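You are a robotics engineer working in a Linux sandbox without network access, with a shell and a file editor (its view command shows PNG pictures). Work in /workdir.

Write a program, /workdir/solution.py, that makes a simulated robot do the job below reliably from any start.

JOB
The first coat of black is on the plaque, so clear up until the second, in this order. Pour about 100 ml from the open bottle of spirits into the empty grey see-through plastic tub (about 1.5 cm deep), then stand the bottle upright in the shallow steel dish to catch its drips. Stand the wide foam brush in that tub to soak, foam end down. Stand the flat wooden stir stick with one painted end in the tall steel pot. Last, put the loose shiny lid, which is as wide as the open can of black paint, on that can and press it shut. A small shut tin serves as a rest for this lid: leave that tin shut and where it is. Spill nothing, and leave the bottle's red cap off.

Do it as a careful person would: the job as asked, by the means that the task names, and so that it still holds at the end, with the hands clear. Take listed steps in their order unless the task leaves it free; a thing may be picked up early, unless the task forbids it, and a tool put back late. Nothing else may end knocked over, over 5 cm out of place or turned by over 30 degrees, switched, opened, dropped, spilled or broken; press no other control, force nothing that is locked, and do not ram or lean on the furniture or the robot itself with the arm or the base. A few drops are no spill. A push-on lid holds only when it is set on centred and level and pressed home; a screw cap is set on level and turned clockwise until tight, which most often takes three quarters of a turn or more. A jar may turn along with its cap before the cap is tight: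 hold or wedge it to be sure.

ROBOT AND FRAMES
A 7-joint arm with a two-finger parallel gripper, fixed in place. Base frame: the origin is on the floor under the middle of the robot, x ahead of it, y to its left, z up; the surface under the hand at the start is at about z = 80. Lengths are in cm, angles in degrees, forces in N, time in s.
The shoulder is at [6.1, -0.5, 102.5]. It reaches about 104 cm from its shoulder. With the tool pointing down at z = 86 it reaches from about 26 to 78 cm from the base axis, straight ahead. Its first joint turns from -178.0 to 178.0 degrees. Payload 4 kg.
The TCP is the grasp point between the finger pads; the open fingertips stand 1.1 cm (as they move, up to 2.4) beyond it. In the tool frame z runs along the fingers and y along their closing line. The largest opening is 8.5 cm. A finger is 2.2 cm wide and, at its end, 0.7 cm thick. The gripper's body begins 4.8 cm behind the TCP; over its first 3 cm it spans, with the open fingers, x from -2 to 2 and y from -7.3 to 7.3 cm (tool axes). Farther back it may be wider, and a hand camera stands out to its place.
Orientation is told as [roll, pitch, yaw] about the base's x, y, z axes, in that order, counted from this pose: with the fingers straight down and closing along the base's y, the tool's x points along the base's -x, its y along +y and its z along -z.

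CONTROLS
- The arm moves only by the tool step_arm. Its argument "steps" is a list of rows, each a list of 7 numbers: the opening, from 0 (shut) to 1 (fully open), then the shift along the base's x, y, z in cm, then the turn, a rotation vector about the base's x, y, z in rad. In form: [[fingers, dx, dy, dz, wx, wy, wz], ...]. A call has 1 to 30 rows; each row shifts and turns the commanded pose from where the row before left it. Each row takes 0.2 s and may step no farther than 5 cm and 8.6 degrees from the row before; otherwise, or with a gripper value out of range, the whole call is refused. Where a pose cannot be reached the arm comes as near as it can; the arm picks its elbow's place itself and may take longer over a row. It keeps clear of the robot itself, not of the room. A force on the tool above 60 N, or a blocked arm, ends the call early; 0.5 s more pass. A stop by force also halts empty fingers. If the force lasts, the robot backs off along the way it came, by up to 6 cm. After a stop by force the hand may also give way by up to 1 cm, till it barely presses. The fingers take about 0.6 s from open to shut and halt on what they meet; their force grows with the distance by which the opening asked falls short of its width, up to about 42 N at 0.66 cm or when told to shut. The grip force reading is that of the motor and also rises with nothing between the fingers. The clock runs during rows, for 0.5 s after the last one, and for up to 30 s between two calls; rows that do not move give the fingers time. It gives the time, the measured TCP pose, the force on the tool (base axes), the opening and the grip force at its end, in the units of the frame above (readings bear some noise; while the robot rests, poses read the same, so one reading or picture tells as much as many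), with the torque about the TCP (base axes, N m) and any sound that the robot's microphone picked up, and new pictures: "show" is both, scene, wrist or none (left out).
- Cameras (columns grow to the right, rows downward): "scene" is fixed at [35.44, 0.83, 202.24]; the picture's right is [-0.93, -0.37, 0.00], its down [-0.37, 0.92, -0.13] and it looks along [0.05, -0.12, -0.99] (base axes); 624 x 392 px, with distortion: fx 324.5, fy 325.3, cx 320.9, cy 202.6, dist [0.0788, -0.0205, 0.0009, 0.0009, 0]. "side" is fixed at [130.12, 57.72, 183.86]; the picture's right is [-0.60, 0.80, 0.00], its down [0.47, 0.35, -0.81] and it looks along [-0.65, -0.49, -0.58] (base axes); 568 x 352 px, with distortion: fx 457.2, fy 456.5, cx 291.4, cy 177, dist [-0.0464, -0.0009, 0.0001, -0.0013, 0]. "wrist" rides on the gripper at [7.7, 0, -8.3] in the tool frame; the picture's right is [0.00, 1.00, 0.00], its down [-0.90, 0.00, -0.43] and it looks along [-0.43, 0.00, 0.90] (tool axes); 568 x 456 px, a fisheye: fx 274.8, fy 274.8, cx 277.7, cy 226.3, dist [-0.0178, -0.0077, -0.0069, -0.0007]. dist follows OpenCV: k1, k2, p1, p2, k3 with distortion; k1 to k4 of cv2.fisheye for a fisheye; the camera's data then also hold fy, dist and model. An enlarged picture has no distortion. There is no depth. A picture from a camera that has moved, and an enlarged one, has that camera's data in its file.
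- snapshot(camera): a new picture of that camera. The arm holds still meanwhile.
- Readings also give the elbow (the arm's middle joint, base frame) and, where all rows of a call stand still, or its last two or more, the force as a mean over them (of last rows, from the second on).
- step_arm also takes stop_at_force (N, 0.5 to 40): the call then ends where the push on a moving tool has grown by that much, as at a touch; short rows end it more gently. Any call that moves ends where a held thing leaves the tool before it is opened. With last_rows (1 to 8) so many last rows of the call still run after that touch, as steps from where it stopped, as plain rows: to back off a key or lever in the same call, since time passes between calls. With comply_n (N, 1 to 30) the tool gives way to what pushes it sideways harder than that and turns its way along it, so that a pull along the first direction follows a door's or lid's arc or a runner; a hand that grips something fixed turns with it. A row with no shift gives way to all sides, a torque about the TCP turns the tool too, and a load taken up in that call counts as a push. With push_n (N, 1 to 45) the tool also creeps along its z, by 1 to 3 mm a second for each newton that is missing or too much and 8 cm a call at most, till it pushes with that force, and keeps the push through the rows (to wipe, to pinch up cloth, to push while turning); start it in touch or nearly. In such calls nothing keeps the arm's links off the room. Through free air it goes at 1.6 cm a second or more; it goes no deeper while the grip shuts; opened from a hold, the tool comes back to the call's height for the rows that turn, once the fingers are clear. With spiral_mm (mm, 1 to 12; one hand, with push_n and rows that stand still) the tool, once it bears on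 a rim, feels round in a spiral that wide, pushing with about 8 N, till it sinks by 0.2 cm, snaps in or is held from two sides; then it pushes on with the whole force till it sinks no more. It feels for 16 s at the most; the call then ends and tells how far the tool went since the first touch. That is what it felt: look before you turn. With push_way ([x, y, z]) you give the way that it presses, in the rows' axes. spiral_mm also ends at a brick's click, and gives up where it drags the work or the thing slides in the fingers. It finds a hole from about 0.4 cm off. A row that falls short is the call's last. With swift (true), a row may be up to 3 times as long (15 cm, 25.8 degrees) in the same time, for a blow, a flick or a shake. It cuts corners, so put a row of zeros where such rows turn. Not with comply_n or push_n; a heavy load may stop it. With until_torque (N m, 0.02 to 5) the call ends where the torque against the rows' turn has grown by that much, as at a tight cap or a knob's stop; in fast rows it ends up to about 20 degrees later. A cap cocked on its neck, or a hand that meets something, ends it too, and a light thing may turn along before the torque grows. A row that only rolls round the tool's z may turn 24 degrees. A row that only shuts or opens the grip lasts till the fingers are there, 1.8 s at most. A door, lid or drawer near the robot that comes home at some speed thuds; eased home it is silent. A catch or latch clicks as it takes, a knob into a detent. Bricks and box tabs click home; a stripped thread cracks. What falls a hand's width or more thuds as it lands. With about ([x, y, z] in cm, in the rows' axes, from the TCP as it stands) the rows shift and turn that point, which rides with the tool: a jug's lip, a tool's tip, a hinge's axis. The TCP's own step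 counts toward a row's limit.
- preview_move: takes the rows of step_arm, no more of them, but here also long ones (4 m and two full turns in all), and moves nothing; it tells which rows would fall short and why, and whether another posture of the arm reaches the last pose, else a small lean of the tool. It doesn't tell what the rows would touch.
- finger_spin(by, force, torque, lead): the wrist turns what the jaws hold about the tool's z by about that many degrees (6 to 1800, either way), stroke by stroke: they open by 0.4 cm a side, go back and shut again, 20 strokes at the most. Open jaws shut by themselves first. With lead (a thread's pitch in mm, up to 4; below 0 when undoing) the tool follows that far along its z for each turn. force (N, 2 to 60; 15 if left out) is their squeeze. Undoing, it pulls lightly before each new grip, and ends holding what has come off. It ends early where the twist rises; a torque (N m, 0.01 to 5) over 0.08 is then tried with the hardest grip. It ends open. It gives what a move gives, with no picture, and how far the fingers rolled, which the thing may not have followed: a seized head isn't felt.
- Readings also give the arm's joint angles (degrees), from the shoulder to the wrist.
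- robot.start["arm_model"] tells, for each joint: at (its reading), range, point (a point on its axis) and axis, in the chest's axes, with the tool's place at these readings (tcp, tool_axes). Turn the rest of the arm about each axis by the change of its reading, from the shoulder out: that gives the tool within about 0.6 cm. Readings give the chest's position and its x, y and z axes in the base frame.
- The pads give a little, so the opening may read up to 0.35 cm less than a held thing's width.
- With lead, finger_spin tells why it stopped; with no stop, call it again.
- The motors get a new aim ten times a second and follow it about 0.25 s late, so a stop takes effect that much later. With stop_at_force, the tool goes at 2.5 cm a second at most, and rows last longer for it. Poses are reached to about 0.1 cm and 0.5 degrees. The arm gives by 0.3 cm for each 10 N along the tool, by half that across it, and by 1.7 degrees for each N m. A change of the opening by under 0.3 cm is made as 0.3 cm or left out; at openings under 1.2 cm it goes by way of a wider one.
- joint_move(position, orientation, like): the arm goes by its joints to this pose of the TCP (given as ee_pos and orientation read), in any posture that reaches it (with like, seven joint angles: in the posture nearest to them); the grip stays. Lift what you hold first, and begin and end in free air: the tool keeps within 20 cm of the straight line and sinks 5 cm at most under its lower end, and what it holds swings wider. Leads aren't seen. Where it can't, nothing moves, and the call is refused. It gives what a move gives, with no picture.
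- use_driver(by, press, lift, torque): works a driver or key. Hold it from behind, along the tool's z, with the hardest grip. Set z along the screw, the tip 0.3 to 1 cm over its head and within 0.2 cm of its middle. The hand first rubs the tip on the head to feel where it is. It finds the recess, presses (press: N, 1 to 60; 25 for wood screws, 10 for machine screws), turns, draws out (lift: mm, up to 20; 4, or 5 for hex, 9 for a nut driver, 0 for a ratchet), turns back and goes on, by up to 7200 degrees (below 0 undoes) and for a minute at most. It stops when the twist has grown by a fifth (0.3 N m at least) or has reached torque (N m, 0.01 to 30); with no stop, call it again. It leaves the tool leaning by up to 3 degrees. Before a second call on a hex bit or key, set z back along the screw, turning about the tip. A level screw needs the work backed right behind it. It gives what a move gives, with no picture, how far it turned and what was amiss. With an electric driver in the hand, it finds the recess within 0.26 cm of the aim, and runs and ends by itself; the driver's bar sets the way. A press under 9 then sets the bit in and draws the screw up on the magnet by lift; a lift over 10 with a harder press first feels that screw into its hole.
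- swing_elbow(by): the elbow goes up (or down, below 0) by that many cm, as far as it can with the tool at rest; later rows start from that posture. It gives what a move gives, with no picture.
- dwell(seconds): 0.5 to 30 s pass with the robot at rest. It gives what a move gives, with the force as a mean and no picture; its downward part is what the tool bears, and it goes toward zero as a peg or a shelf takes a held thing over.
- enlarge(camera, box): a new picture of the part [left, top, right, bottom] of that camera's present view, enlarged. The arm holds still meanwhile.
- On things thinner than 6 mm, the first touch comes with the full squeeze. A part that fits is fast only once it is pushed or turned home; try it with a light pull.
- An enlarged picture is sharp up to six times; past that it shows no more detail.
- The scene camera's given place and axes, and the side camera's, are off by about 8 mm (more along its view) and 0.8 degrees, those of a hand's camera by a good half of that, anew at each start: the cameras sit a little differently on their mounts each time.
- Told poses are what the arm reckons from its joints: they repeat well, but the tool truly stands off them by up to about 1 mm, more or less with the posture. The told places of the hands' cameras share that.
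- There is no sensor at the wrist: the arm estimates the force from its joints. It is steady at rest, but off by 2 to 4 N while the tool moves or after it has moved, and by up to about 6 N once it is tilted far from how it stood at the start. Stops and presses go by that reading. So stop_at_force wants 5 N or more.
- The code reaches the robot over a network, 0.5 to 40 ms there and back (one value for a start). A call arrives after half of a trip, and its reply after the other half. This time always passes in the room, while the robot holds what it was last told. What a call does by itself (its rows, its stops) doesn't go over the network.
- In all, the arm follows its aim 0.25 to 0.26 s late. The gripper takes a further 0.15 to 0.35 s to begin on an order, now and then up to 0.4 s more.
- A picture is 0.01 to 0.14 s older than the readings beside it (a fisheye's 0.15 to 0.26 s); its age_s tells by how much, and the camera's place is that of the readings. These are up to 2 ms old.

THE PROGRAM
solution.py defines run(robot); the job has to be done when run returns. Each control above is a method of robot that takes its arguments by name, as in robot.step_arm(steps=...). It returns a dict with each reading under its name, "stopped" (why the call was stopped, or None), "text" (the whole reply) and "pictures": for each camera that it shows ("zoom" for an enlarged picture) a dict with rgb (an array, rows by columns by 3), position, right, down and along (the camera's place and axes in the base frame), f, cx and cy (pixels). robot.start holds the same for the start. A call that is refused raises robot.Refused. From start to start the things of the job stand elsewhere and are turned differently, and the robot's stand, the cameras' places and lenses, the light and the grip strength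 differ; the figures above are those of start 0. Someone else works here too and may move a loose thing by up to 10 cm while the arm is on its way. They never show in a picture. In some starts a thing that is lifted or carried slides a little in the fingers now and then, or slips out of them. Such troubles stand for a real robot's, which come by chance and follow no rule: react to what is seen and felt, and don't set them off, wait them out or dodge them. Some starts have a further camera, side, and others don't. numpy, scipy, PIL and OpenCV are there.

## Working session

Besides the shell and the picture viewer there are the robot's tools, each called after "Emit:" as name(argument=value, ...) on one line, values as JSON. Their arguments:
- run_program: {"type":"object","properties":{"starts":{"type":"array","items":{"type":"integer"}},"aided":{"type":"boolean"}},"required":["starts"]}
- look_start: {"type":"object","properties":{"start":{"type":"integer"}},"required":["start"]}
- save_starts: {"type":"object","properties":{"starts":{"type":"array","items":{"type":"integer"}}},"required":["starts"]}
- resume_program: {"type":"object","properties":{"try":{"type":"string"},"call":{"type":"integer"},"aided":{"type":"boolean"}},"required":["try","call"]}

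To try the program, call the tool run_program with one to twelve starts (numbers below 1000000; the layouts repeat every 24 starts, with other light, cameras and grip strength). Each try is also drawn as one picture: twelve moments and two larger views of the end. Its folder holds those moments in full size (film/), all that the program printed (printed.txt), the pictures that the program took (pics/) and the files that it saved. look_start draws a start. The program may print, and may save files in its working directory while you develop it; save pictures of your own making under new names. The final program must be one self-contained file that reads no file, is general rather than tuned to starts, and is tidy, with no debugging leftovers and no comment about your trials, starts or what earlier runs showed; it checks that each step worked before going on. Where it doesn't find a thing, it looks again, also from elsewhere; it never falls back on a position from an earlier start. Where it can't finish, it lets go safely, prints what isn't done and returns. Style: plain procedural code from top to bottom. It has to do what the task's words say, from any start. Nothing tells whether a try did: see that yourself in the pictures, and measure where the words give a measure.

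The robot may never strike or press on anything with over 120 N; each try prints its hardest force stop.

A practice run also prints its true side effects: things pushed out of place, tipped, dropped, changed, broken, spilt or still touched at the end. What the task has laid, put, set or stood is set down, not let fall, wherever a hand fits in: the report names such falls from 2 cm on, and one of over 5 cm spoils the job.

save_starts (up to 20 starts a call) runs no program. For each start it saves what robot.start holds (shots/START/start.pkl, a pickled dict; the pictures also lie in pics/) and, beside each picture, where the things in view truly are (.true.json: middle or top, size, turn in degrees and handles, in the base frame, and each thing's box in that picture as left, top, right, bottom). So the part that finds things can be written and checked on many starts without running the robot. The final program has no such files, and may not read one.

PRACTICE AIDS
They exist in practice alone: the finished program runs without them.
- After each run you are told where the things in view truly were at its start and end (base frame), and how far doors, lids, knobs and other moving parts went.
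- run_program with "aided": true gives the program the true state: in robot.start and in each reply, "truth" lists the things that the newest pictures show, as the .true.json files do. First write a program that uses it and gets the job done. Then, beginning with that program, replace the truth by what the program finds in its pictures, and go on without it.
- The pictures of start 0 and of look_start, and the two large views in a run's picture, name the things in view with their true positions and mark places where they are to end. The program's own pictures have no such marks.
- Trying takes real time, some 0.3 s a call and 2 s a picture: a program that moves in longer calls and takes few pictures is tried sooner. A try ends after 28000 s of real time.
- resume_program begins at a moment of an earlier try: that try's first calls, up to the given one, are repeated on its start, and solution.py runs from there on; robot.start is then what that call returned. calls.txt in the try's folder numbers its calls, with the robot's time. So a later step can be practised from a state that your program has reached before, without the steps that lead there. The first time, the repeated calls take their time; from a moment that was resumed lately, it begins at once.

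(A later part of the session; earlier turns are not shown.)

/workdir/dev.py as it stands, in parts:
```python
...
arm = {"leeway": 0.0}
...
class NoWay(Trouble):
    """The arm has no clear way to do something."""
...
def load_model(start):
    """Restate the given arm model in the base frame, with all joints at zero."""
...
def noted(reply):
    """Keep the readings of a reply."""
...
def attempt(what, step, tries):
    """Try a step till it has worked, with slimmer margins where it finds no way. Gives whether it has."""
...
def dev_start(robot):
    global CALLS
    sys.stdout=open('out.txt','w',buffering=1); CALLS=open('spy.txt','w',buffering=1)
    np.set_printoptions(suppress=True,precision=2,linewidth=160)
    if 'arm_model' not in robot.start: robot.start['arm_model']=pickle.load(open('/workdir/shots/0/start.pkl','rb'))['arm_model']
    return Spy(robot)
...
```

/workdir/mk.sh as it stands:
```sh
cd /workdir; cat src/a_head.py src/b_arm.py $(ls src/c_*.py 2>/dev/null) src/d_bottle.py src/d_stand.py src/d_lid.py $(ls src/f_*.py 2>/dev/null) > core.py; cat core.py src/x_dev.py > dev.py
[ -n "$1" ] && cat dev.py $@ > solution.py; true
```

Emit:
run_program(starts=[213,214,215,216,218,219,220,221,222,223,224,146], aided=true)

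```text
start 213: the program ran to its end; ended at 270 s after 191 calls; force stops 0; side effects: rinse jar tipped; spilled 107 ml or g; rinse jar was pushed out of place; rinse jar is still touched; something was spilt; picture: runs/050_start213/film.png
truly, at the start (base frame, cm): spirits bottle middle [65.1, 36.6, 92.1], turned 43.0 degrees; rinsing tub middle [61.1, 16.7, 84.7], turned 79.0 degrees; dish top [38.6, 38.2, 80.4], turned -133.0 degrees; wide foam brush middle [59.3, -6.9, 80.8], turned 60.0 degrees; stir stick middle [51.0, 18.0, 80.2], turned -90.0 degrees; brush pot middle [37.8, -45.9, 85.2], turned 32.0 degrees; black enamel can middle [81.7, 11.6, 85.4], turned 47.0 degrees; steel parts dish middle [38.6, 38.2, 82.0], turned -133.0 degrees; black enamel can lid middle [43.0, -5.0, 87.9], turned -90.0 degrees
truly, at the end (base frame, cm): spirits bottle middle [38.7, 38.3, 92.5], turned 155.0 degrees; rinsing tub middle [61.0, 20.2, 114.8], turned -59.0 degrees; wide foam brush middle [59.3, -6.9, 80.8], turned 60.0 degrees; stir stick middle [51.0, 18.0, 80.2], turned -90.0 degrees; brush pot middle [37.8, -45.9, 85.2], turned 32.0 degrees; black enamel can middle [81.7, 11.6, 85.4], turned 47.0 degrees; black enamel can lid middle [43.0, -5.0, 87.9], turned -90.0 degrees; wide foam brush head middle [63.4, 0.3, 81.1]; small enamel tin middle [43.0, -5.0, 83.5], turned -90.0 degrees; steel parts dish middle [38.6, 38.2, 82.0], turned -133.0 degrees
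truly, parts that move: left table drawer slides from 0 (shut) to 320 (open) mm: 0 at the start, 0 to 0 on the way, 0 at the end

start 214: the program ran to its end; ended at 221 s after 156 calls; force stops 0; side effects: rinse jar tipped; spilled 93 ml or g; rinse jar was pushed out of place; rinse jar is still touched; something was spilt; picture: runs/050_start214/film.png
truly, at the start (base frame, cm): spirits bottle middle [75.0, -7.9, 92.1], turned 49.0 degrees; rinsing tub middle [60.5, -24.0, 84.7], turned -9.0 degrees; dish top [62.2, 16.0, 80.4], turned -18.0 degrees; wide foam brush middle [51.5, -44.7, 80.8], turned -79.0 degrees; stir stick middle [56.3, -15.0, 80.2], turned 48.0 degrees; brush pot middle [0.7, -41.6, 85.2], turned -115.0 degrees; black enamel can middle [69.9, -53.2, 85.4], turned -99.0 degrees; black enamel can lid middle [26.9, -26.9, 87.9], turned -135.0 degrees; small enamel tin middle [26.9, -26.9, 83.5], turned -135.0 degrees; turntable tray middle [13.8, -68.8, 85.1], turned to -0.0 degrees (shut 0.0, open 360.0); painting turntable middle [13.8, -68.8, 81.9], turned -135.0 degrees
truly, at the end (base frame, cm): spirits bottle middle [62.3, 16.0, 92.5], turned 47.0 degrees; rinsing tub middle [62.1, -20.8, 114.6], turned -35.0 degrees; wide foam brush middle [51.5, -44.7, 80.8], turned -79.0 degrees; stir stick middle [56.3, -15.0, 80.2], turned 48.0 degrees; brush pot middle [0.7, -41.6, 85.2], turned -115.0 degrees; black enamel can middle [69.9, -53.2, 85.4], turned -99.0 degrees; black enamel can lid middle [26.9, -26.9, 87.9], turned -135.0 degrees; small enamel tin middle [26.9, -26.9, 83.5], turned -135.0 degrees; lid middle [74.2, 3.5, 81.1], turned -135.0 degrees
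truly, parts that move: turntable tray turns from 0 (shut) to 360 (open) degrees: -0 at the start, -0 to -0 on the way, -0 at the end

start 215: the program ran to its end; ended at 266 s after 189 calls; force stops 0; side effects: rinse jar tipped; spilled 105 ml or g; rinse jar was pushed out of place; rinse jar is still touched; something was spilt; picture: runs/050_start215/film.png
truly, at the start (base frame, cm): spirits bottle middle [69.4, -16.0, 92.1], turned -23.0 degrees; rinsing tub middle [49.8, -34.9, 84.7], turned 124.0 degrees; dish top [58.3, 8.0, 80.4], turned 126.0 degrees; wide foam brush middle [31.9, -47.7, 80.8], turned 17.0 degrees; stir stick middle [44.7, -26.2, 80.2], turned 36.0 degrees; brush pot middle [9.3, -52.1, 85.2], turned 118.0 degrees; black enamel can middle [60.3, -47.0, 85.4], turned 120.0 degrees; black enamel can lid middle [19.8, -33.9, 87.9], turned -135.0 degrees; small enamel tin middle [19.8, -33.9, 83.5], turned -135.0 degrees; wide foam brush head middle [39.9, -45.2, 81.1]
truly, at the end (base frame, cm): spirits bottle middle [58.3, 8.0, 92.5], turned -21.0 degrees; rinsing tub middle [52.9, -33.0, 114.9], turned 118.0 degrees; dish top [58.3, 8.0, 80.4], turned 126.0 degrees; wide foam brush middle [31.9, -47.7, 80.8], turned 17.0 degrees; stir stick middle [44.7, -26.2, 80.2], turned 36.0 degrees; brush pot middle [9.3, -52.1, 85.2], turned 118.0 degrees; black enamel can middle [60.3, -47.0, 85.4], turned 120.0 degrees; wide foam brush head middle [39.9, -45.2, 81.1]; black enamel can lid middle [19.8, -33.9, 87.9], turned -135.0 degrees; small enamel tin middle [19.8, -33.9, 83.5], turned -135.0 degrees

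start 216: the program ran to its end; ended at 272 s after 199 calls; force stops 0; side effects: rinse jar tipped; spilled 99 ml or g; rinse jar was pushed out of place; rinse jar is still touched; something was spilt; picture: runs/050_start216/film.png
truly, at the start (base frame, cm): spirits bottle middle [59.1, 28.1, 92.1], turned -37.0 degrees; rinsing tub middle [55.2, 4.0, 84.7], turned 128.0 degrees; dish top [30.5, 14.7, 80.4], turned -19.0 degrees; wide foam brush middle [61.3, -28.2, 80.8], turned -114.0 degrees; stir stick middle [46.0, -2.0, 80.2], turned -90.0 degrees; brush pot middle [27.5, -49.2, 85.2], turned -129.0 degrees; black enamel can middle [80.4, -13.8, 85.4], turned -111.0 degrees; black enamel can lid middle [38.0, -25.0, 87.9], turned -90.0 degrees; small enamel tin middle [38.0, -25.0, 83.5], turned -90.0 degrees; steel parts dish middle [30.5, 14.7, 82.0], turned -19.0 degrees; wide foam brush head middle [57.9, -35.8, 81.1]
truly, at the end (base frame, cm): spirits bottle middle [30.4, 14.8, 92.5], turned -63.0 degrees; rinsing tub middle [60.2, -4.8, 110.3], turned -84.0 degrees; wide foam brush middle [61.3, -28.2, 80.8], turned -114.0 degrees; stir stick middle [46.0, -2.0, 80.2], turned -90.0 degrees; brush pot middle [27.5, -49.2, 85.2], turned -129.0 degrees; black enamel can middle [80.4, -13.8, 85.4], turned -111.0 degrees; black enamel can lid middle [38.0, -25.0, 87.9], turned -90.0 degrees; small enamel tin middle [38.0, -25.0, 83.5], turned -90.0 degrees; steel parts dish middle [30.5, 14.7, 82.0], turned -19.0 degrees; lid middle [50.0, 30.0, 81.1], turned -90.0 degrees
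truly, parts that move: desk fan vanes turns from 0 (shut) to 180 (open) degrees: 0 at the start, 0 to 0 on the way, 0 at the end

start 218: the program ran to its end; ended at 271 s after 189 calls; force stops 0; side effects: rinse jar tipped; spilled 101 ml or g; rinse jar was pushed out of place; rinse jar is still touched; something was spilt; picture: runs/050_start218/film.png
truly, at the start (base frame, cm): spirits bottle middle [60.4, 52.6, 92.1], turned 118.0 degrees; rinsing tub middle [64.1, 17.1, 84.7], turned -16.0 degrees; dish top [33.5, 36.2, 80.4], turned -177.0 degrees; wide foam brush middle [53.0, -0.4, 80.8], turned 57.0 degrees; stir stick middle [48.0, 28.6, 80.2], turned 79.0 degrees; brush pot middle [31.8, -12.4, 85.2], turned -108.0 degrees; black enamel can middle [85.1, 6.7, 85.4], turned -48.0 degrees; steel parts dish middle [33.5, 36.2, 82.0], turned -177.0 degrees; black enamel can lid middle [38.0, 5.0, 87.9], turned -90.0 degrees; small enamel tin middle [38.0, 5.0, 83.5], turned -90.0 degrees
truly, at the end (base frame, cm): spirits bottle middle [33.2, 36.6, 92.5], turned -142.0 degrees; rinsing tub middle [63.9, 20.5, 114.7], turned 4.0 degrees; wide foam brush middle [53.0, -0.4, 80.8], turned 57.0 degrees; stir stick middle [48.0, 28.6, 80.2], turned 79.0 degrees; brush pot middle [31.8, -12.4, 85.2], turned -108.0 degrees; black enamel can middle [85.1, 6.7, 85.4], turned -48.0 degrees; wide foam brush head middle [57.6, 6.5, 81.1]; black enamel can lid middle [38.0, 5.0, 87.9], turned -90.0 degrees; small enamel tin middle [38.0, 5.0, 83.5], turned -90.0 degrees
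truly, parts that move: turntable tray turns from 0 (shut) to 360 (open) degrees: -0 at the start, -0 to -0 on the way, -0 at the end

start 219: the program ran to its end; ended at 263 s after 188 calls; force stops 0; side effects: rinse jar tipped; spilled 103 ml or g; rinse jar was pushed out of place; rinse jar is still touched; something was spilt; picture: runs/050_start219/film.png
truly, at the start (base frame, cm): spirits bottle middle [67.9, -15.7, 92.1], turned -141.0 degrees; rinsing tub middle [61.2, -27.3, 84.7], turned 145.0 degrees; dish top [49.8, 3.4, 80.4], turned -31.0 degrees; wide foam brush middle [42.7, -41.5, 80.8], turned 4.0 degrees; stir stick middle [52.3, -19.8, 80.2], turned -135.0 degrees; brush pot middle [7.8, -33.9, 85.2], turned -28.0 degrees; black enamel can middle [63.3, -55.6, 85.4], turned -50.0 degrees; black enamel can lid middle [30.4, -30.4, 87.9], turned -135.0 degrees; small enamel tin middle [30.4, -30.4, 83.5], turned -135.0 degrees; turntable tray middle [17.3, -72.3, 85.1], turned to -0.0 degrees (shut 0.0, open 360.0)
truly, at the end (base frame, cm): spirits bottle middle [49.7, 3.3, 92.5], turned -124.0 degrees; rinsing tub middle [62.7, -24.2, 114.9], turned 152.0 degrees; dish top [49.8, 3.4, 80.4], turned -31.0 degrees; wide foam brush middle [42.7, -41.5, 80.8], turned 4.0 degrees; stir stick middle [52.3, -19.8, 80.2], turned -135.0 degrees; brush pot middle [7.8, -33.9, 85.2], turned -28.0 degrees; black enamel can middle [63.3, -55.6, 85.4], turned -50.0 degrees; wide foam brush head middle [51.1, -41.0, 81.1]; black enamel can lid middle [30.4, -30.4, 87.9], turned -135.0 degrees; small enamel tin middle [30.4, -30.4, 83.5], turned -135.0 degrees; steel parts dish middle [49.8, 3.4, 82.0], turned -31.0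 degrees
truly, parts that move: turntable tray turns from 0 (shut) to 360 (open) degrees: -0 at the start, -0 to -0 on the way, -0 at the end; left table drawer slides from 0 (shut) to 320 (open) mm: 0 at the start, 0 to 0 on the way, 0 at the end

start 220: the program ran to its end; ended at 263 s after 188 calls; force stops 0; side effects: rinse jar tipped; spilled 108 ml or g; rinse jar was pushed out of place; rinse jar is still touched; something was spilt; picture: runs/050_start220/film.png
truly, at the start (base frame, cm): spirits bottle middle [77.7, -8.4, 92.1], turned 46.0 degrees; rinsing tub middle [60.3, -27.4, 84.7], turned 48.0 degrees; dish top [52.5, 12.8, 80.4], turned 60.0 degrees; wide foam brush middle [42.3, -36.1, 80.8], turned 22.0 degrees; stir stick middle [53.7, -10.6, 80.2], turned -136.0 degrees; brush pot middle [1.3, -39.6, 85.2], turned -170.0 degrees; black enamel can middle [58.7, -48.1, 85.4], turned -13.0 degrees; black enamel can lid middle [26.9, -26.9, 87.9], turned -135.0 degrees; small enamel tin middle [26.9, -26.9, 83.5], turned -135.0 degrees; wide foam brush head middle [50.1, -33.0, 81.1]; steel parts dish middle [52.5, 12.8, 82.0], turned 60.0 degrees
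truly, at the end (base frame, cm): spirits bottle middle [52.6, 12.8, 92.5], turned 38.0 degrees; rinsing tub middle [61.8, -24.3, 114.7], turned -86.0 degrees; dish top [52.5, 12.8, 80.4], turned 60.0 degrees; wide foam brush middle [42.3, -36.1, 80.8], turned 22.0 degrees; stir stick middle [53.7, -10.6, 80.2], turned -136.0 degrees; brush pot middle [1.3, -39.6, 85.2], turned -170.0 degrees; black enamel can middle [58.7, -48.1, 85.4], turned -13.0 degrees; wide foam brush head middle [50.1, -33.0, 81.1]; black enamel can lid middle [26.9, -26.9, 87.9], turned -135.0 degrees; small enamel tin middle [26.9, -26.9, 83.5], turned -135.0 degrees
truly, parts that move: left table drawer slides from 0 (shut) to 320 (open) mm: 0 at the start, 0 to 0 on the way, 0 at the end

start 221: the program ran to its end; ended at 265 s after 191 calls; force stops 0; side effects: rinse jar tipped; spilled 108 ml or g; rinse jar was pushed out of place; rinse jar is still touched; something was spilt; picture: runs/050_start221/film.png
truly, at the start (base frame, cm): spirits bottle middle [60.5, -26.8, 92.1], turned 147.0 degrees; rinsing tub middle [50.1, -35.1, 84.7], turned -95.0 degrees; dish top [53.0, 14.2, 80.4], turned -121.0 degrees; wide foam brush middle [25.0, -44.6, 80.8], turned -166.0 degrees; stir stick middle [45.3, -19.8, 80.2], turned -135.0 degrees; brush pot middle [4.6, -49.1, 85.2], turned -72.0 degrees; black enamel can middle [57.4, -63.3, 85.4], turned 53.0 degrees; black enamel can lid middle [23.3, -30.4, 87.9], turned -135.0 degrees; small enamel tin middle [23.3, -30.4, 83.5], turned -135.0 degrees; wide foam brush head middle [16.9, -46.6, 81.1]
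truly, at the end (base frame, cm): spirits bottle middle [53.2, 14.3, 92.5], turned -155.0 degrees; rinsing tub middle [53.1, -32.9, 114.8], turned -46.0 degrees; dish top [53.0, 14.2, 80.4], turned -121.0 degrees; wide foam brush middle [25.0, -44.6, 80.8], turned -166.0 degrees; stir stick middle [45.3, -19.8, 80.2], turned -135.0 degrees; brush pot middle [4.6, -49.1, 85.2], turned -72.0 degrees; black enamel can middle [57.4, -63.3, 85.4], turned 53.0 degrees; black enamel can lid middle [23.3, -30.4, 87.9], turned -135.0 degrees; small enamel tin middle [23.3, -30.4, 83.5], turned -135.0 degrees
truly, parts that move: desk fan speed dial turns from 0 (shut) to 120 (open) degrees: 0 at the start, 0 to 0 on the way, 0 at the end; left table drawer slides from 0 (shut) to 320 (open) mm: 0 at the start, 0 to 0 on the way, 0 at the end

start 222: the program ran to its end; ended at 269 s after 195 calls; force stops 0; side effects: rinse jar tipped; spilled 100 ml or g; rinse jar was pushed out of place; rinse jar is still touched; something was spilt; picture: runs/050_start222/film.png
truly, at the start (base frame, cm): spirits bottle middle [57.6, -25.4, 92.1], turned 134.0 degrees; rinsing tub middle [46.9, -31.3, 84.7], turned -20.0 degrees; dish top [57.6, 2.8, 80.4], turned 49.0 degrees; wide foam brush middle [23.0, -53.4, 80.8], turned 29.0 degrees; stir stick middle [33.1, -32.0, 80.2], turned 140.0 degrees; brush pot middle [5.2, -43.4, 85.2], turned 22.0 degrees; black enamel can middle [59.7, -63.6, 85.4], turned -64.0 degrees; black enamel can lid middle [19.8, -33.9, 87.9], turned -135.0 degrees; small enamel tin middle [19.8, -33.9, 83.5], turned -135.0 degrees; wide foam brush head middle [30.3, -49.4, 81.1]
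truly, at the end (base frame, cm): spirits bottle middle [57.6, 2.7, 92.5], turned -166.0 degrees; rinsing tub middle [44.3, -32.8, 119.3], turned -76.0 degrees; dish top [57.6, 2.8, 80.4], turned 49.0 degrees; wide foam brush middle [23.0, -53.4, 80.8], turned 29.0 degrees; stir stick middle [33.1, -32.0, 80.2], turned 140.0 degrees; brush pot middle [5.2, -43.4, 85.2], turned 22.0 degrees; black enamel can middle [59.7, -63.6, 85.4], turned -64.0 degrees; black enamel can lid middle [19.8, -33.9, 87.9], turned -135.0 degrees; wide foam brush head middle [30.3, -49.4, 81.1]; small enamel tin middle [19.8, -33.9, 83.5], turned -135.0 degrees

start 223: the program ran to its end; ended at 265 s after 188 calls; force stops 0; side effects: rinse jar tipped; spilled 103 ml or g; rinse jar was pushed out of place; rinse jar is still touched; something was spilt; picture: runs/050_start223/film.png
truly, at the start (base frame, cm): spirits bottle middle [64.8, -13.0, 92.1], turned 39.0 degrees; rinsing tub middle [56.9, -26.7, 84.7], turned -76.0 degrees; dish top [47.7, 6.4, 80.4], turned 97.0 degrees; wide foam brush middle [20.7, -53.0, 80.8], turned -168.0 degrees; stir stick middle [41.2, -25.7, 80.2], turned -134.0 degrees; brush pot middle [4.7, -31.5, 85.2], turned -72.0 degrees; black enamel can middle [49.4, -53.8, 85.4], turned -122.0 degrees; steel parts dish middle [47.7, 6.4, 82.0], turned 97.0 degrees; lid middle [70.7, 0.0, 81.1], turned -135.0 degrees; black enamel can lid middle [23.3, -30.4, 87.9], turned -135.0 degrees; small enamel tin middle [23.3, -30.4, 83.5], turned -135.0 degrees
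truly, at the end (base frame, cm): spirits bottle middle [47.8, 6.5, 92.5], turned 45.0 degrees; rinsing tub middle [60.0, -24.8, 114.8], turned -54.0 degrees; dish top [47.7, 6.4, 80.4], turned 97.0 degrees; wide foam brush middle [20.7, -53.0, 80.8], turned -168.0 degrees; stir stick middle [41.2, -25.7, 80.2], turned -134.0 degrees; brush pot middle [4.7, -31.5, 85.2], turned -72.0 degrees; black enamel can middle [49.4, -53.8, 85.4], turned -122.0 degrees; black enamel can lid middle [23.3, -30.4, 87.9], turned -135.0 degrees; lid middle [70.7, 0.0, 81.1], turned -135.0 degrees; steel parts dish middle [47.7, 6.4, 82.0], turned 97.0 degrees; small enamel tin middle [23.3, -30.4, 83.5], turned -135.0 degrees

start 224: the program ran to its end; ended at 272 s after 197 calls; force stops 0; side effects: rinse jar tipped; spilled 101 ml or g; rinse jar was pushed out of place; rinse jar is still touched; something was spilt; picture: runs/050_start224/film.png
truly, at the start (base frame, cm): spirits bottle middle [69.0, -12.0, 92.1], turned -135.0 degrees; rinsing tub middle [58.3, -25.1, 84.7], turned 16.0 degrees; dish top [49.6, 12.7, 80.4], turned -158.0 degrees; wide foam brush middle [36.8, -40.6, 80.8], turned -163.0 degrees; stir stick middle [48.8, -16.3, 80.2], turned -135.0 degrees; brush pot middle [9.3, -33.9, 85.2], turned -19.0 degrees; black enamel can middle [71.8, -51.4, 85.4], turned 1.0 degrees; black enamel can lid middle [26.9, -26.9, 87.9], turned -135.0 degrees; small enamel tin middle [26.9, -26.9, 83.5], turned -135.0 degrees; wide foam brush head middle [28.8, -43.1, 81.1]
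truly, at the end (base frame, cm): spirits bottle middle [49.6, 12.7, 92.5], turned -122.0 degrees; rinsing tub middle [60.0, -22.0, 114.6], turned -49.0 degrees; dish top [49.6, 12.7, 80.4], turned -158.0 degrees; wide foam brush middle [36.8, -40.6, 80.8], turned -163.0 degrees; stir stick middle [48.8, -16.3, 80.2], turned -135.0 degrees; brush pot middle [9.3, -33.9, 85.2], turned -19.0 degrees; black enamel can middle [71.8, -51.4, 85.4], turned 1.0 degrees; black enamel can lid middle [26.9, -26.9, 87.9], turned -135.0 degrees; small enamel tin middle [26.9, -26.9, 83.5], turned -135.0 degrees
truly, parts that move: desk fan speed dial turns from 0 (shut) to 120 (open) degrees: 0 at the start, 0 to 0 on the way, 0 at the end; left table drawer slides from 0 (shut) to 320 (open) mm: 0 at the start, 0 to 0 on the way, 0 at the end

start 146: the program ran to its end; ended at 279 s after 203 calls; force stops 0; side effects: rinse jar tipped; spilled 104 ml or g; rinse jar was pushed out of place; rinse jar is still touched; something was spilt; picture: runs/050_start146/film.png
truly, at the start (base frame, cm): spirits bottle middle [60.4, 52.6, 92.1], turned 118.0 degrees; rinsing tub middle [64.1, 17.1, 84.7], turned -16.0 degrees; dish top [33.5, 36.2, 80.4], turned -177.0 degrees; wide foam brush middle [53.0, -0.4, 80.8], turned 57.0 degrees; stir stick middle [48.0, 28.6, 80.2], turned 79.0 degrees; brush pot middle [31.8, -12.4, 85.2], turned -108.0 degrees; black enamel can middle [85.1, 6.7, 85.4], turned -48.0 degrees; black enamel can lid middle [38.0, 5.0, 87.9], turned -90.0 degrees; small enamel tin middle [38.0, 5.0, 83.5], turned -90.0 degrees; wide foam brush head middle [57.6, 6.5, 81.1]
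truly, at the end (base frame, cm): spirits bottle middle [33.5, 36.2, 92.5], turned -142.0 degrees; rinsing tub middle [64.0, 20.6, 114.8], turned 5.0 degrees; wide foam brush middle [53.0, -0.4, 80.8], turned 57.0 degrees; stir stick middle [48.0, 28.6, 80.2], turned 79.0 degrees; brush pot middle [31.8, -12.4, 85.2], turned -108.0 degrees; black enamel can middle [85.1, 6.7, 85.4], turned -48.0 degrees; wide foam brush head middle [57.6, 6.5, 81.1]; black enamel can lid middle [38.0, 5.0, 87.9], turned -90.0 degrees; small enamel tin middle [38.0, 5.0, 83.5], turned -90.0 degrees
truly, parts that move: turntable tray turns from 0 (shut) to 360 (open) degrees: -0 at the start, -0 to -0 on the way, -0 at the end
```

```bash
cd /workdir && sh fin.sh && cp final.py solution.py && cp final.py final_050.py; for d in runs/050*; do echo "$(basename $d) $(grep -E '^(poured|after line|Trying|Trace)' $d/out.txt | awk '/^poured/{printf "est %s line %.0f ", $2,($6-0.49)*72} /^after/{printf "-> %s | ", $3} /^T/{print}')"; done
```

```text
unused []
2131 lines; long: []
050_start146 est 68 line 71 -> 70 | est 100 line 102 -> 102 | 
050_start213 est 69 line 79 -> 78 | est 100 line 105 -> 104 | 
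050_start214 est 68 line 92 -> 91 | 
050_start215 est 68 line 74 -> 74 | est 100 line 102 -> 102 | 
050_start216 est 68 line 77 -> 77 | est 100 line 101 -> 101 | 
050_start218 est 68 line 72 -> 72 | est 100 line 98 -> 98 | 
050_start219 est 69 line 73 -> 73 | est 101 line 104 -> 103 | 
050_start220 est 70 line 70 -> 70 | est 100 line 103 -> 102 | 
050_start221 est 69 line 84 -> 83 | est 100 line 103 -> 102 | 
050_start222 est 70 line 75 -> 74 | est 100 line 104 -> 103 | 
050_start223 est 68 line 62 -> 63 | est 101 line 102 -> 102 | 
050_start224 est 67 line 69 -> 69 | est 101 line 101 -> 101 | 
```

```bash
cd /workdir && cat > src/e24.py <<'EOF'
def run(robot):
    import traceback
    robot=dev_start(robot)
    real=pick_long; done=set()
    def forced(name,stages):
        if name not in done:
            done.add(name); raise NoWay('forced')
        real(name,stages); print('picked',name,len(stages),arm['reply']['time_s'])
    globals()['pick_long']=forced
    try:
        arm.update(robot=robot, held=None, opening=1.0, cameras=["wrist"] + [c for c in ("scene", "side") if c in robot.start["pictures"]])
        load_model(robot.start); noted(robot.start); arm["aim"] = arm["pose"]
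        attempt("find",survey,2); attempt("brush",partial(stand_long,"brush"),10); attempt("stick",partial(stand_long,"stick"),10)
    except Exception: print(traceback.format_exc()[-1500:])
EOF
sh mk.sh src/e24.py
```

```text
(no output)
```

Emit:
run_program(starts=[214,216,218,221,222,284,202,205], aided=true)

```text
start 214: the program ran to its end; ended at 467 s after 225 calls; force stops 0; side effects: none; picture: runs/051_start214/film.png
truly, at the start (base frame, cm): spirits bottle middle [75.0, -7.9, 92.1], turned 49.0 degrees; rinsing tub middle [60.5, -24.0, 84.7], turned -9.0 degrees; dish top [62.2, 16.0, 80.4], turned -18.0 degrees; wide foam brush middle [51.5, -44.7, 80.8], turned -79.0 degrees; stir stick middle [56.3, -15.0, 80.2], turned 48.0 degrees; brush pot middle [0.7, -41.6, 85.2], turned -115.0 degrees; black enamel can middle [69.9, -53.2, 85.4], turned -99.0 degrees; black enamel can lid middle [26.9, -26.9, 87.9], turned -135.0 degrees; small enamel tin middle [26.9, -26.9, 83.5], turned -135.0 degrees; turntable tray middle [13.8, -68.8, 85.1], turned to -0.0 degrees (shut 0.0, open 360.0); painting turntable middle [13.8, -68.8, 81.9], turned -135.0 degrees
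truly, at the end (base frame, cm): spirits bottle middle [75.0, -7.9, 92.1], turned 49.0 degrees; rinsing tub middle [60.5, -24.0, 84.7], turned -9.0 degrees; dish top [62.2, 16.0, 80.4], turned -18.0 degrees; wide foam brush middle [63.9, -20.8, 90.5], turned -137.0 degrees; stir stick middle [-3.9, -43.1, 93.1], turned 19.0 degrees; brush pot middle [0.7, -41.6, 85.2], turned -115.0 degrees; black enamel can middle [69.9, -53.2, 85.4], turned -99.0 degrees; black enamel can lid middle [26.9, -26.9, 87.9], turned -135.0 degrees; turntable tray middle [13.8, -68.8, 85.1], turned to -0.0 degrees (shut 0.0, open 360.0); painting turntable middle [13.8, -68.8, 81.9], turned -135.0 degrees; small enamel tin middle [26.9, -26.9, 83.5], turned -135.0 degrees
truly, parts that move: turntable tray turns from 0 (shut) to 360 (open) degrees: -0 at the start, -0 to -0 on the way, -0 at the end

start 216: the program ran to its end; ended at 485 s after 223 calls; force stops 0; side effects: none; picture: runs/051_start216/film.png
truly, at the start (base frame, cm): spirits bottle middle [59.1, 28.1, 92.1], turned -37.0 degrees; rinsing tub middle [55.2, 4.0, 84.7], turned 128.0 degrees; dish top [30.5, 14.7, 80.4], turned -19.0 degrees; wide foam brush middle [61.3, -28.2, 80.8], turned -114.0 degrees; stir stick middle [46.0, -2.0, 80.2], turned -90.0 degrees; brush pot middle [27.5, -49.2, 85.2], turned -129.0 degrees; black enamel can middle [80.4, -13.8, 85.4], turned -111.0 degrees; black enamel can lid middle [38.0, -25.0, 87.9], turned -90.0 degrees; small enamel tin middle [38.0, -25.0, 83.5], turned -90.0 degrees; steel parts dish middle [30.5, 14.7, 82.0], turned -19.0 degrees; wide foam brush head middle [57.9, -35.8, 81.1]
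truly, at the end (base frame, cm): spirits bottle middle [59.1, 28.1, 92.1], turned -37.0 degrees; rinsing tub middle [55.2, 4.0, 84.7], turned 128.0 degrees; dish top [30.5, 14.7, 80.4], turned -19.0 degrees; wide foam brush middle [56.3, 8.6, 90.7], turned -104.0 degrees; stir stick middle [32.3, -49.3, 93.1], turned 179.0 degrees; brush pot middle [27.5, -49.2, 85.2], turned -129.0 degrees; black enamel can middle [80.4, -13.8, 85.4], turned -111.0 degrees
truly, parts that move: turntable tray turns from 0 (shut) to 360 (open) degrees: -0 at the start, -0 to -0 on the way, -0 at the end

start 218: the program ran to its end; ended at 586 s after 281 calls; force stops 0; side effects: none; picture: runs/051_start218/film.png
truly, at the start (base frame, cm): spirits bottle middle [60.4, 52.6, 92.1], turned 118.0 degrees; rinsing tub middle [64.1, 17.1, 84.7], turned -16.0 degrees; dish top [33.5, 36.2, 80.4], turned -177.0 degrees; wide foam brush middle [53.0, -0.4, 80.8], turned 57.0 degrees; stir stick middle [48.0, 28.6, 80.2], turned 79.0 degrees; brush pot middle [31.8, -12.4, 85.2], turned -108.0 degrees; black enamel can middle [85.1, 6.7, 85.4], turned -48.0 degrees; steel parts dish middle [33.5, 36.2, 82.0], turned -177.0 degrees; black enamel can lid middle [38.0, 5.0, 87.9], turned -90.0 degrees; small enamel tin middle [38.0, 5.0, 83.5], turned -90.0 degrees
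truly, at the end (base frame, cm): spirits bottle middle [60.4, 52.6, 92.1], turned 118.0 degrees; rinsing tub middle [64.1, 17.1, 84.7], turned -16.0 degrees; dish top [33.5, 36.2, 80.4], turned -177.0 degrees; wide foam brush middle [62.1, 20.1, 91.7], turned -58.0 degrees; stir stick middle [27.7, -15.0, 93.1], turned -131.0 degrees; brush pot middle [24.5, -18.6, 85.2], turned -109.0 degrees; black enamel can middle [85.1, 6.7, 85.4], turned -48.0 degrees
truly, parts that move: turntable tray turns from 0 (shut) to 360 (open) degrees: -0 at the start, -0 to -0 on the way, -0 at the end

start 221: the program ran to its end; ended at 496 s after 227 calls; force stops 0; side effects: none; picture: runs/051_start221/film.png
truly, at the start (base frame, cm): spirits bottle middle [60.5, -26.8, 92.1], turned 147.0 degrees; rinsing tub middle [50.1, -35.1, 84.7], turned -95.0 degrees; dish top [53.0, 14.2, 80.4], turned -121.0 degrees; wide foam brush middle [25.0, -44.6, 80.8], turned -166.0 degrees; stir stick middle [45.3, -19.8, 80.2], turned -135.0 degrees; brush pot middle [4.6, -49.1, 85.2], turned -72.0 degrees; black enamel can middle [57.4, -63.3, 85.4], turned 53.0 degrees; black enamel can lid middle [23.3, -30.4, 87.9], turned -135.0 degrees; small enamel tin middle [23.3, -30.4, 83.5], turned -135.0 degrees; wide foam brush head middle [16.9, -46.6, 81.1]
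truly, at the end (base frame, cm): spirits bottle middle [60.5, -26.8, 92.1], turned 147.0 degrees; rinsing tub middle [50.1, -35.1, 84.7], turned -95.0 degrees; dish top [53.0, 14.2, 80.4], turned -121.0 degrees; wide foam brush middle [54.1, -32.6, 90.6], turned -149.0 degrees; stir stick middle [9.0, -51.1, 93.1], turned 155.0 degrees; brush pot middle [4.6, -49.1, 85.2], turned -72.0 degrees; black enamel can middle [57.4, -63.3, 85.4], turned 53.0 degrees; turntable tray middle [10.3, -72.3, 85.1], turned to -0.0 degrees (shut 0.0, open 360.0)
truly, parts that move: turntable tray turns from 0 (shut) to 360 (open) degrees: -0 at the start, -0 to -0 on the way, -0 at the end

start 222: the program ran to its end; ended at 480 s after 225 calls; force stops 0; side effects: none; picture: runs/051_start222/film.png
truly, at the start (base frame, cm): spirits bottle middle [57.6, -25.4, 92.1], turned 134.0 degrees; rinsing tub middle [46.9, -31.3, 84.7], turned -20.0 degrees; dish top [57.6, 2.8, 80.4], turned 49.0 degrees; wide foam brush middle [23.0, -53.4, 80.8], turned 29.0 degrees; stir stick middle [33.1, -32.0, 80.2], turned 140.0 degrees; brush pot middle [5.2, -43.4, 85.2], turned 22.0 degrees; black enamel can middle [59.7, -63.6, 85.4], turned -64.0 degrees; black enamel can lid middle [19.8, -33.9, 87.9], turned -135.0 degrees; small enamel tin middle [19.8, -33.9, 83.5], turned -135.0 degrees; wide foam brush head middle [30.3, -49.4, 81.1]
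truly, at the end (base frame, cm): spirits bottle middle [57.6, -25.4, 92.1], turned 134.0 degrees; rinsing tub middle [46.9, -31.3, 84.7], turned -20.0 degrees; dish top [57.6, 2.8, 80.4], turned 49.0 degrees; wide foam brush middle [45.7, -27.3, 91.2], turned -74.0 degrees; stir stick middle [9.6, -45.6, 93.1], turned 152.0 degrees; brush pot middle [5.2, -43.4, 85.2], turned 22.0 degrees; black enamel can middle [59.7, -63.6, 85.4], turned -64.0 degrees; black enamel can lid middle [19.8, -33.9, 87.9], turned -135.0 degrees; turntable tray middle [6.7, -75.8, 85.1], turned to -0.0 degrees (shut 0.0, open 360.0); small enamel tin middle [19.8, -33.9, 83.5], turned -135.0 degrees
truly, parts that move: turntable tray turns from 0 (shut) to 360 (open) degrees: -0 at the start, -0 to -0 on the way, -0 at the end

start 284: the program ran to its end; ended at 583 s after 277 calls; force stops 0; side effects: none; picture: runs/051_start284/film.png
truly, at the start (base frame, cm): spirits bottle middle [62.3, 20.6, 92.1], turned 177.0 degrees; rinsing tub middle [61.6, 1.1, 84.7], turned 0.0 degrees; dish top [33.9, 33.9, 80.4], turned 135.0 degrees; wide foam brush middle [56.1, -24.8, 81.8], turned -41.0 degrees; stir stick middle [52.8, 22.3, 80.2], turned 88.0 degrees; brush pot middle [30.9, -40.2, 85.2], turned 109.0 degrees; black enamel can middle [75.7, -1.9, 85.4], turned 87.0 degrees; steel parts dish middle [33.9, 33.9, 82.0], turned 135.0 degrees; lid middle [50.0, 45.0, 81.1], turned -90.0 degrees; black enamel can lid middle [38.0, -10.0, 87.9], turned -90.0 degrees; small enamel tin middle [38.0, -10.0, 83.5], turned -90.0 degrees
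truly, at the end (base frame, cm): spirits bottle middle [62.3, 20.6, 92.1], turned 177.0 degrees; rinsing tub middle [61.6, 1.1, 84.7], turned 0.0 degrees; dish top [33.9, 33.9, 80.4], turned 135.0 degrees; wide foam brush middle [63.9, 5.0, 90.5], turned -120.0 degrees; stir stick middle [28.4, -44.3, 93.1], turned 59.0 degrees; brush pot middle [30.9, -40.2, 85.2], turned 110.0 degrees; black enamel can middle [75.7, -1.9, 85.4], turned 87.0 degrees; turntable tray middle [58.3, -48.9, 85.1], turned to 0.1 degrees (shut 0.0, open 360.0); painting turntable middle [58.4, -48.9, 81.9], turned -90.0 degrees; black enamel can lid middle [38.0, -10.0, 87.9], turned -90.0 degrees; small enamel tin middle [38.0, -10.0, 83.5], turned -90.0 degrees; half-painted plaque middle [78.7, -46.0, 82.8], turned -68.0 degrees; scrap pine board middle [79.9, -45.1, 80.9], turned -68.0 degrees
truly, parts that move: turntable tray turns from 0 (shut) to 360 (open) degrees: 0.1 at the start, 0.1 to 0.1 on the way, 0.1 at the end

start 202: the program ran to its end; ended at 477 s after 227 calls; force stops 0; side effects: none; picture: runs/051_start202/film.png
truly, at the start (base frame, cm): spirits bottle middle [59.4, 39.5, 92.1], turned -84.0 degrees; rinsing tub middle [66.9, 20.0, 84.7], turned -85.0 degrees; dish top [25.8, 48.5, 80.4], turned -4.0 degrees; wide foam brush middle [59.4, -8.3, 80.8], turned -20.0 degrees; stir stick middle [49.3, 17.9, 80.2], turned 103.0 degrees; brush pot middle [34.8, -39.3, 85.2], turned -34.0 degrees; black enamel can middle [76.2, 0.8, 85.4], turned 80.0 degrees; lid middle [50.0, 50.0, 81.1], turned -90.0 degrees; steel parts dish middle [25.8, 48.5, 82.0], turned -4.0 degrees; black enamel can lid middle [38.0, -5.0, 87.9], turned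 -90.0 degrees
truly, at the end (base frame, cm): spirits bottle middle [59.4, 39.5, 92.1], turned -84.0 degrees; rinsing tub middle [66.9, 20.1, 84.8], turned -85.0 degrees; dish top [25.8, 48.5, 80.4], turned -4.0 degrees; wide foam brush middle [67.6, 23.2, 91.4], turned -106.0 degrees; stir stick middle [32.9, -43.8, 93.1], turned 66.0 degrees; brush pot middle [34.8, -39.3, 85.2], turned -34.0 degrees; black enamel can middle [76.2, 0.8, 85.4], turned 80.0 degrees; turntable tray middle [58.4, -43.9, 85.1], turned to -0.0 degrees (shut 0.0, open 360.0); painting turntable middle [58.4, -43.9, 81.9], turned -90.0 degrees; black enamel can lid middle [38.0, -5.0, 87.9], turned -90.0 degrees; small enamel tin middle [38.0, -5.0, 83.5], turned -90.0 degrees; half-painted plaque middle [78.7, -40.9, 82.8], turned -68.0 degrees; scrap pine board middle [79.9, -40.1, 80.9], turned -68.0 degrees
truly, parts that move: turntable tray turns from 0 (shut) to 360 (open) degrees: -0 at the start, -0 to -0 on the way, -0 at the end

start 205: the program ran to its end; ended at 476 s after 224 calls; force stops 0; side effects: none; picture: runs/051_start205/film.png
truly, at the start (base frame, cm): spirits bottle middle [70.4, -11.9, 92.1], turned 44.0 degrees; rinsing tub middle [62.0, -36.7, 84.7], turned -90.0 degrees; dish top [50.1, 0.4, 80.4], turned -83.0 degrees; wide foam brush middle [42.0, -50.4, 80.8], turned -121.0 degrees; stir stick middle [48.8, -23.3, 80.2], turned -135.0 degrees; brush pot middle [16.4, -50.2, 85.2], turned 25.0 degrees; black enamel can middle [56.1, -59.0, 85.4], turned -138.0 degrees; black enamel can lid middle [26.9, -33.9, 87.9], turned -135.0 degrees; small enamel tin middle [26.9, -33.9, 83.5], turned -135.0 degrees; steel parts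 dish middle [50.1, 0.4, 82.0], turned -83.0 degrees
truly, at the end (base frame, cm): spirits bottle middle [70.4, -11.9, 92.1], turned 44.0 degrees; rinsing tub middle [62.0, -36.7, 84.7], turned -90.0 degrees; dish top [50.1, 0.4, 80.4], turned -83.0 degrees; wide foam brush middle [65.7, -33.8, 90.6], turned -141.0 degrees; stir stick middle [20.7, -52.4, 93.1], turned 153.0 degrees; brush pot middle [16.4, -50.2, 85.2], turned 25.0 degrees; black enamel can middle [56.1, -59.0, 85.4], turned -138.0 degrees; turntable tray middle [13.8, -75.8, 85.1], turned to -0.0 degrees (shut 0.0, open 360.0); black enamel can lid middle [26.9, -33.9, 87.9], turned -135.0 degrees; small enamel tin middle [26.9, -33.9, 83.5], turned -135.0 degrees
truly, parts that move: turntable tray turns from 0 (shut) to 360 (open) degrees: -0 at the start, -0 to -0 on the way, -0 at the end
```

```bash
cd /workdir && cp final.py solution.py; for d in runs/051*; do echo "== $(basename $d)"; grep -E '^(Trying|Trace|picked|done|lowered|hindr)' $d/out.txt | cut -c1-130 | tr '\n' '|'; echo; done
```

```text
== 051_start202
done find 26.1|hindrance [0. 0. 0. 0. 0. 0. 0. 0. 0. 0. 0. 0.]|picked brush 2 89.9|picked brush 3 220.9|lowered brush 0.31|done brush 255.7|hindrance [0. 0. 0. 0. 0. 0. 0. 0. 0. 0. 0. 0.]|picked stick 2 316.1|picked stick 3 441.2|lowered stick 0.31|done stick 476.7|
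== 051_start205
done find 25.5|hindrance [0. 0. 0. 0. 0. 0. 0. 0. 0. 0. 0. 0.]|picked brush 2 88.1|picked brush 3 211.7|lowered brush 0.23|done brush 245.9|hindrance [ 0.  3. 15.  1.  0.  0.  0.  0.  0.  0.  0.  0.]|picked stick 2 315.7|picked stick 3 439.9|lowered stick 0.33|done stick 475.9|
== 051_start214
done find 27.0|hindrance [0. 0. 0. 0. 0. 0. 0. 0. 0. 0. 0. 0.]|picked brush 2 91.9|picked brush 3 213.0|lowered brush 0.46|done brush 247.9|hindrance [0. 0. 0. 0. 0. 0. 0. 0. 0. 0. 0. 0.]|picked stick 2 307.8|picked stick 3 431.1|lowered stick 0.44|done stick 466.4|
== 051_start216
done find 25.3|hindrance [0. 0. 0. 0. 0. 0. 0. 0. 0. 0. 0. 0.]|picked brush 2 91.1|picked brush 3 216.1|lowered brush 0.46|done brush 251.8|hindrance [0. 0. 1. 2. 2. 1. 0. 0. 0. 0. 0. 0.]|picked stick 2 322.0|picked stick 3 447.1|lowered stick 0.38|done stick 484.7|
== 051_start218
done find 22.7|hindrance [ 0.  0.  0.  0.  0.  0.  1.  4. 15. 15. 15. 15.]|picked brush 2 87.4|picked brush 3 214.1|lowered brush 0.36|done brush 250.1|hindrance [ 0.  3. 15. 15.  0.  0.  0.  0.  0.  0.  0.  0.]|picked stick 2 310.9|picked stick 3 438.2|Trying to stick: a move ended early (stopped in row 19: the held thing left the tool; the commanded pose is now the measured one).|hindrance [0. 0. 0. 0. 0. 0. 0. 0. 0. 0. 0. 0.]|picked stick 3 553.3|lowered stick 0.51|done stick 586.0|
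== 051_start221
done find 22.9|hindrance [0. 0. 0. 0. 0. 0. 0. 0. 0. 0. 0. 0.]|picked brush 2 90.6|picked brush 3 220.7|lowered brush 0.33|done brush 256.0|hindrance [0. 0. 0. 0. 0. 0. 0. 0. 0. 0. 0. 0.]|picked stick 2 329.9|picked stick 3 456.4|lowered stick 0.31|done stick 495.8|
== 051_start222
done find 25.5|hindrance [0. 0. 0. 0. 0. 0. 0. 0. 0. 0. 0. 0.]|picked brush 2 93.4|picked brush 3 221.1|lowered brush 0.29|done brush 257.5|hindrance [ 4. 15.  5.  0.  0.  0.  0.  0.  0.  0.  0.  0.]|picked stick 2 322.2|picked stick 3 451.1|lowered stick 0.32|done stick 479.9|
== 051_start284
done find 27.4|hindrance [15.  1.  0.  0.  0.  0.  0.  0.  0.  4. 15. 15.]|picked brush 2 90.8|picked brush 3 205.9|lowered brush 0.36|done brush 242.9|hindrance [0. 1. 5. 5. 4. 3. 2. 0. 0. 0. 0. 0.]|picked stick 2 306.6|Trying to stick: the fingers missed the stick.|hindrance [0. 1. 4. 4. 4. 3. 2. 0. 0. 0. 0. 0.]|picked stick 3 546.6|lowered stick 0.31|done stick 582.4|
```

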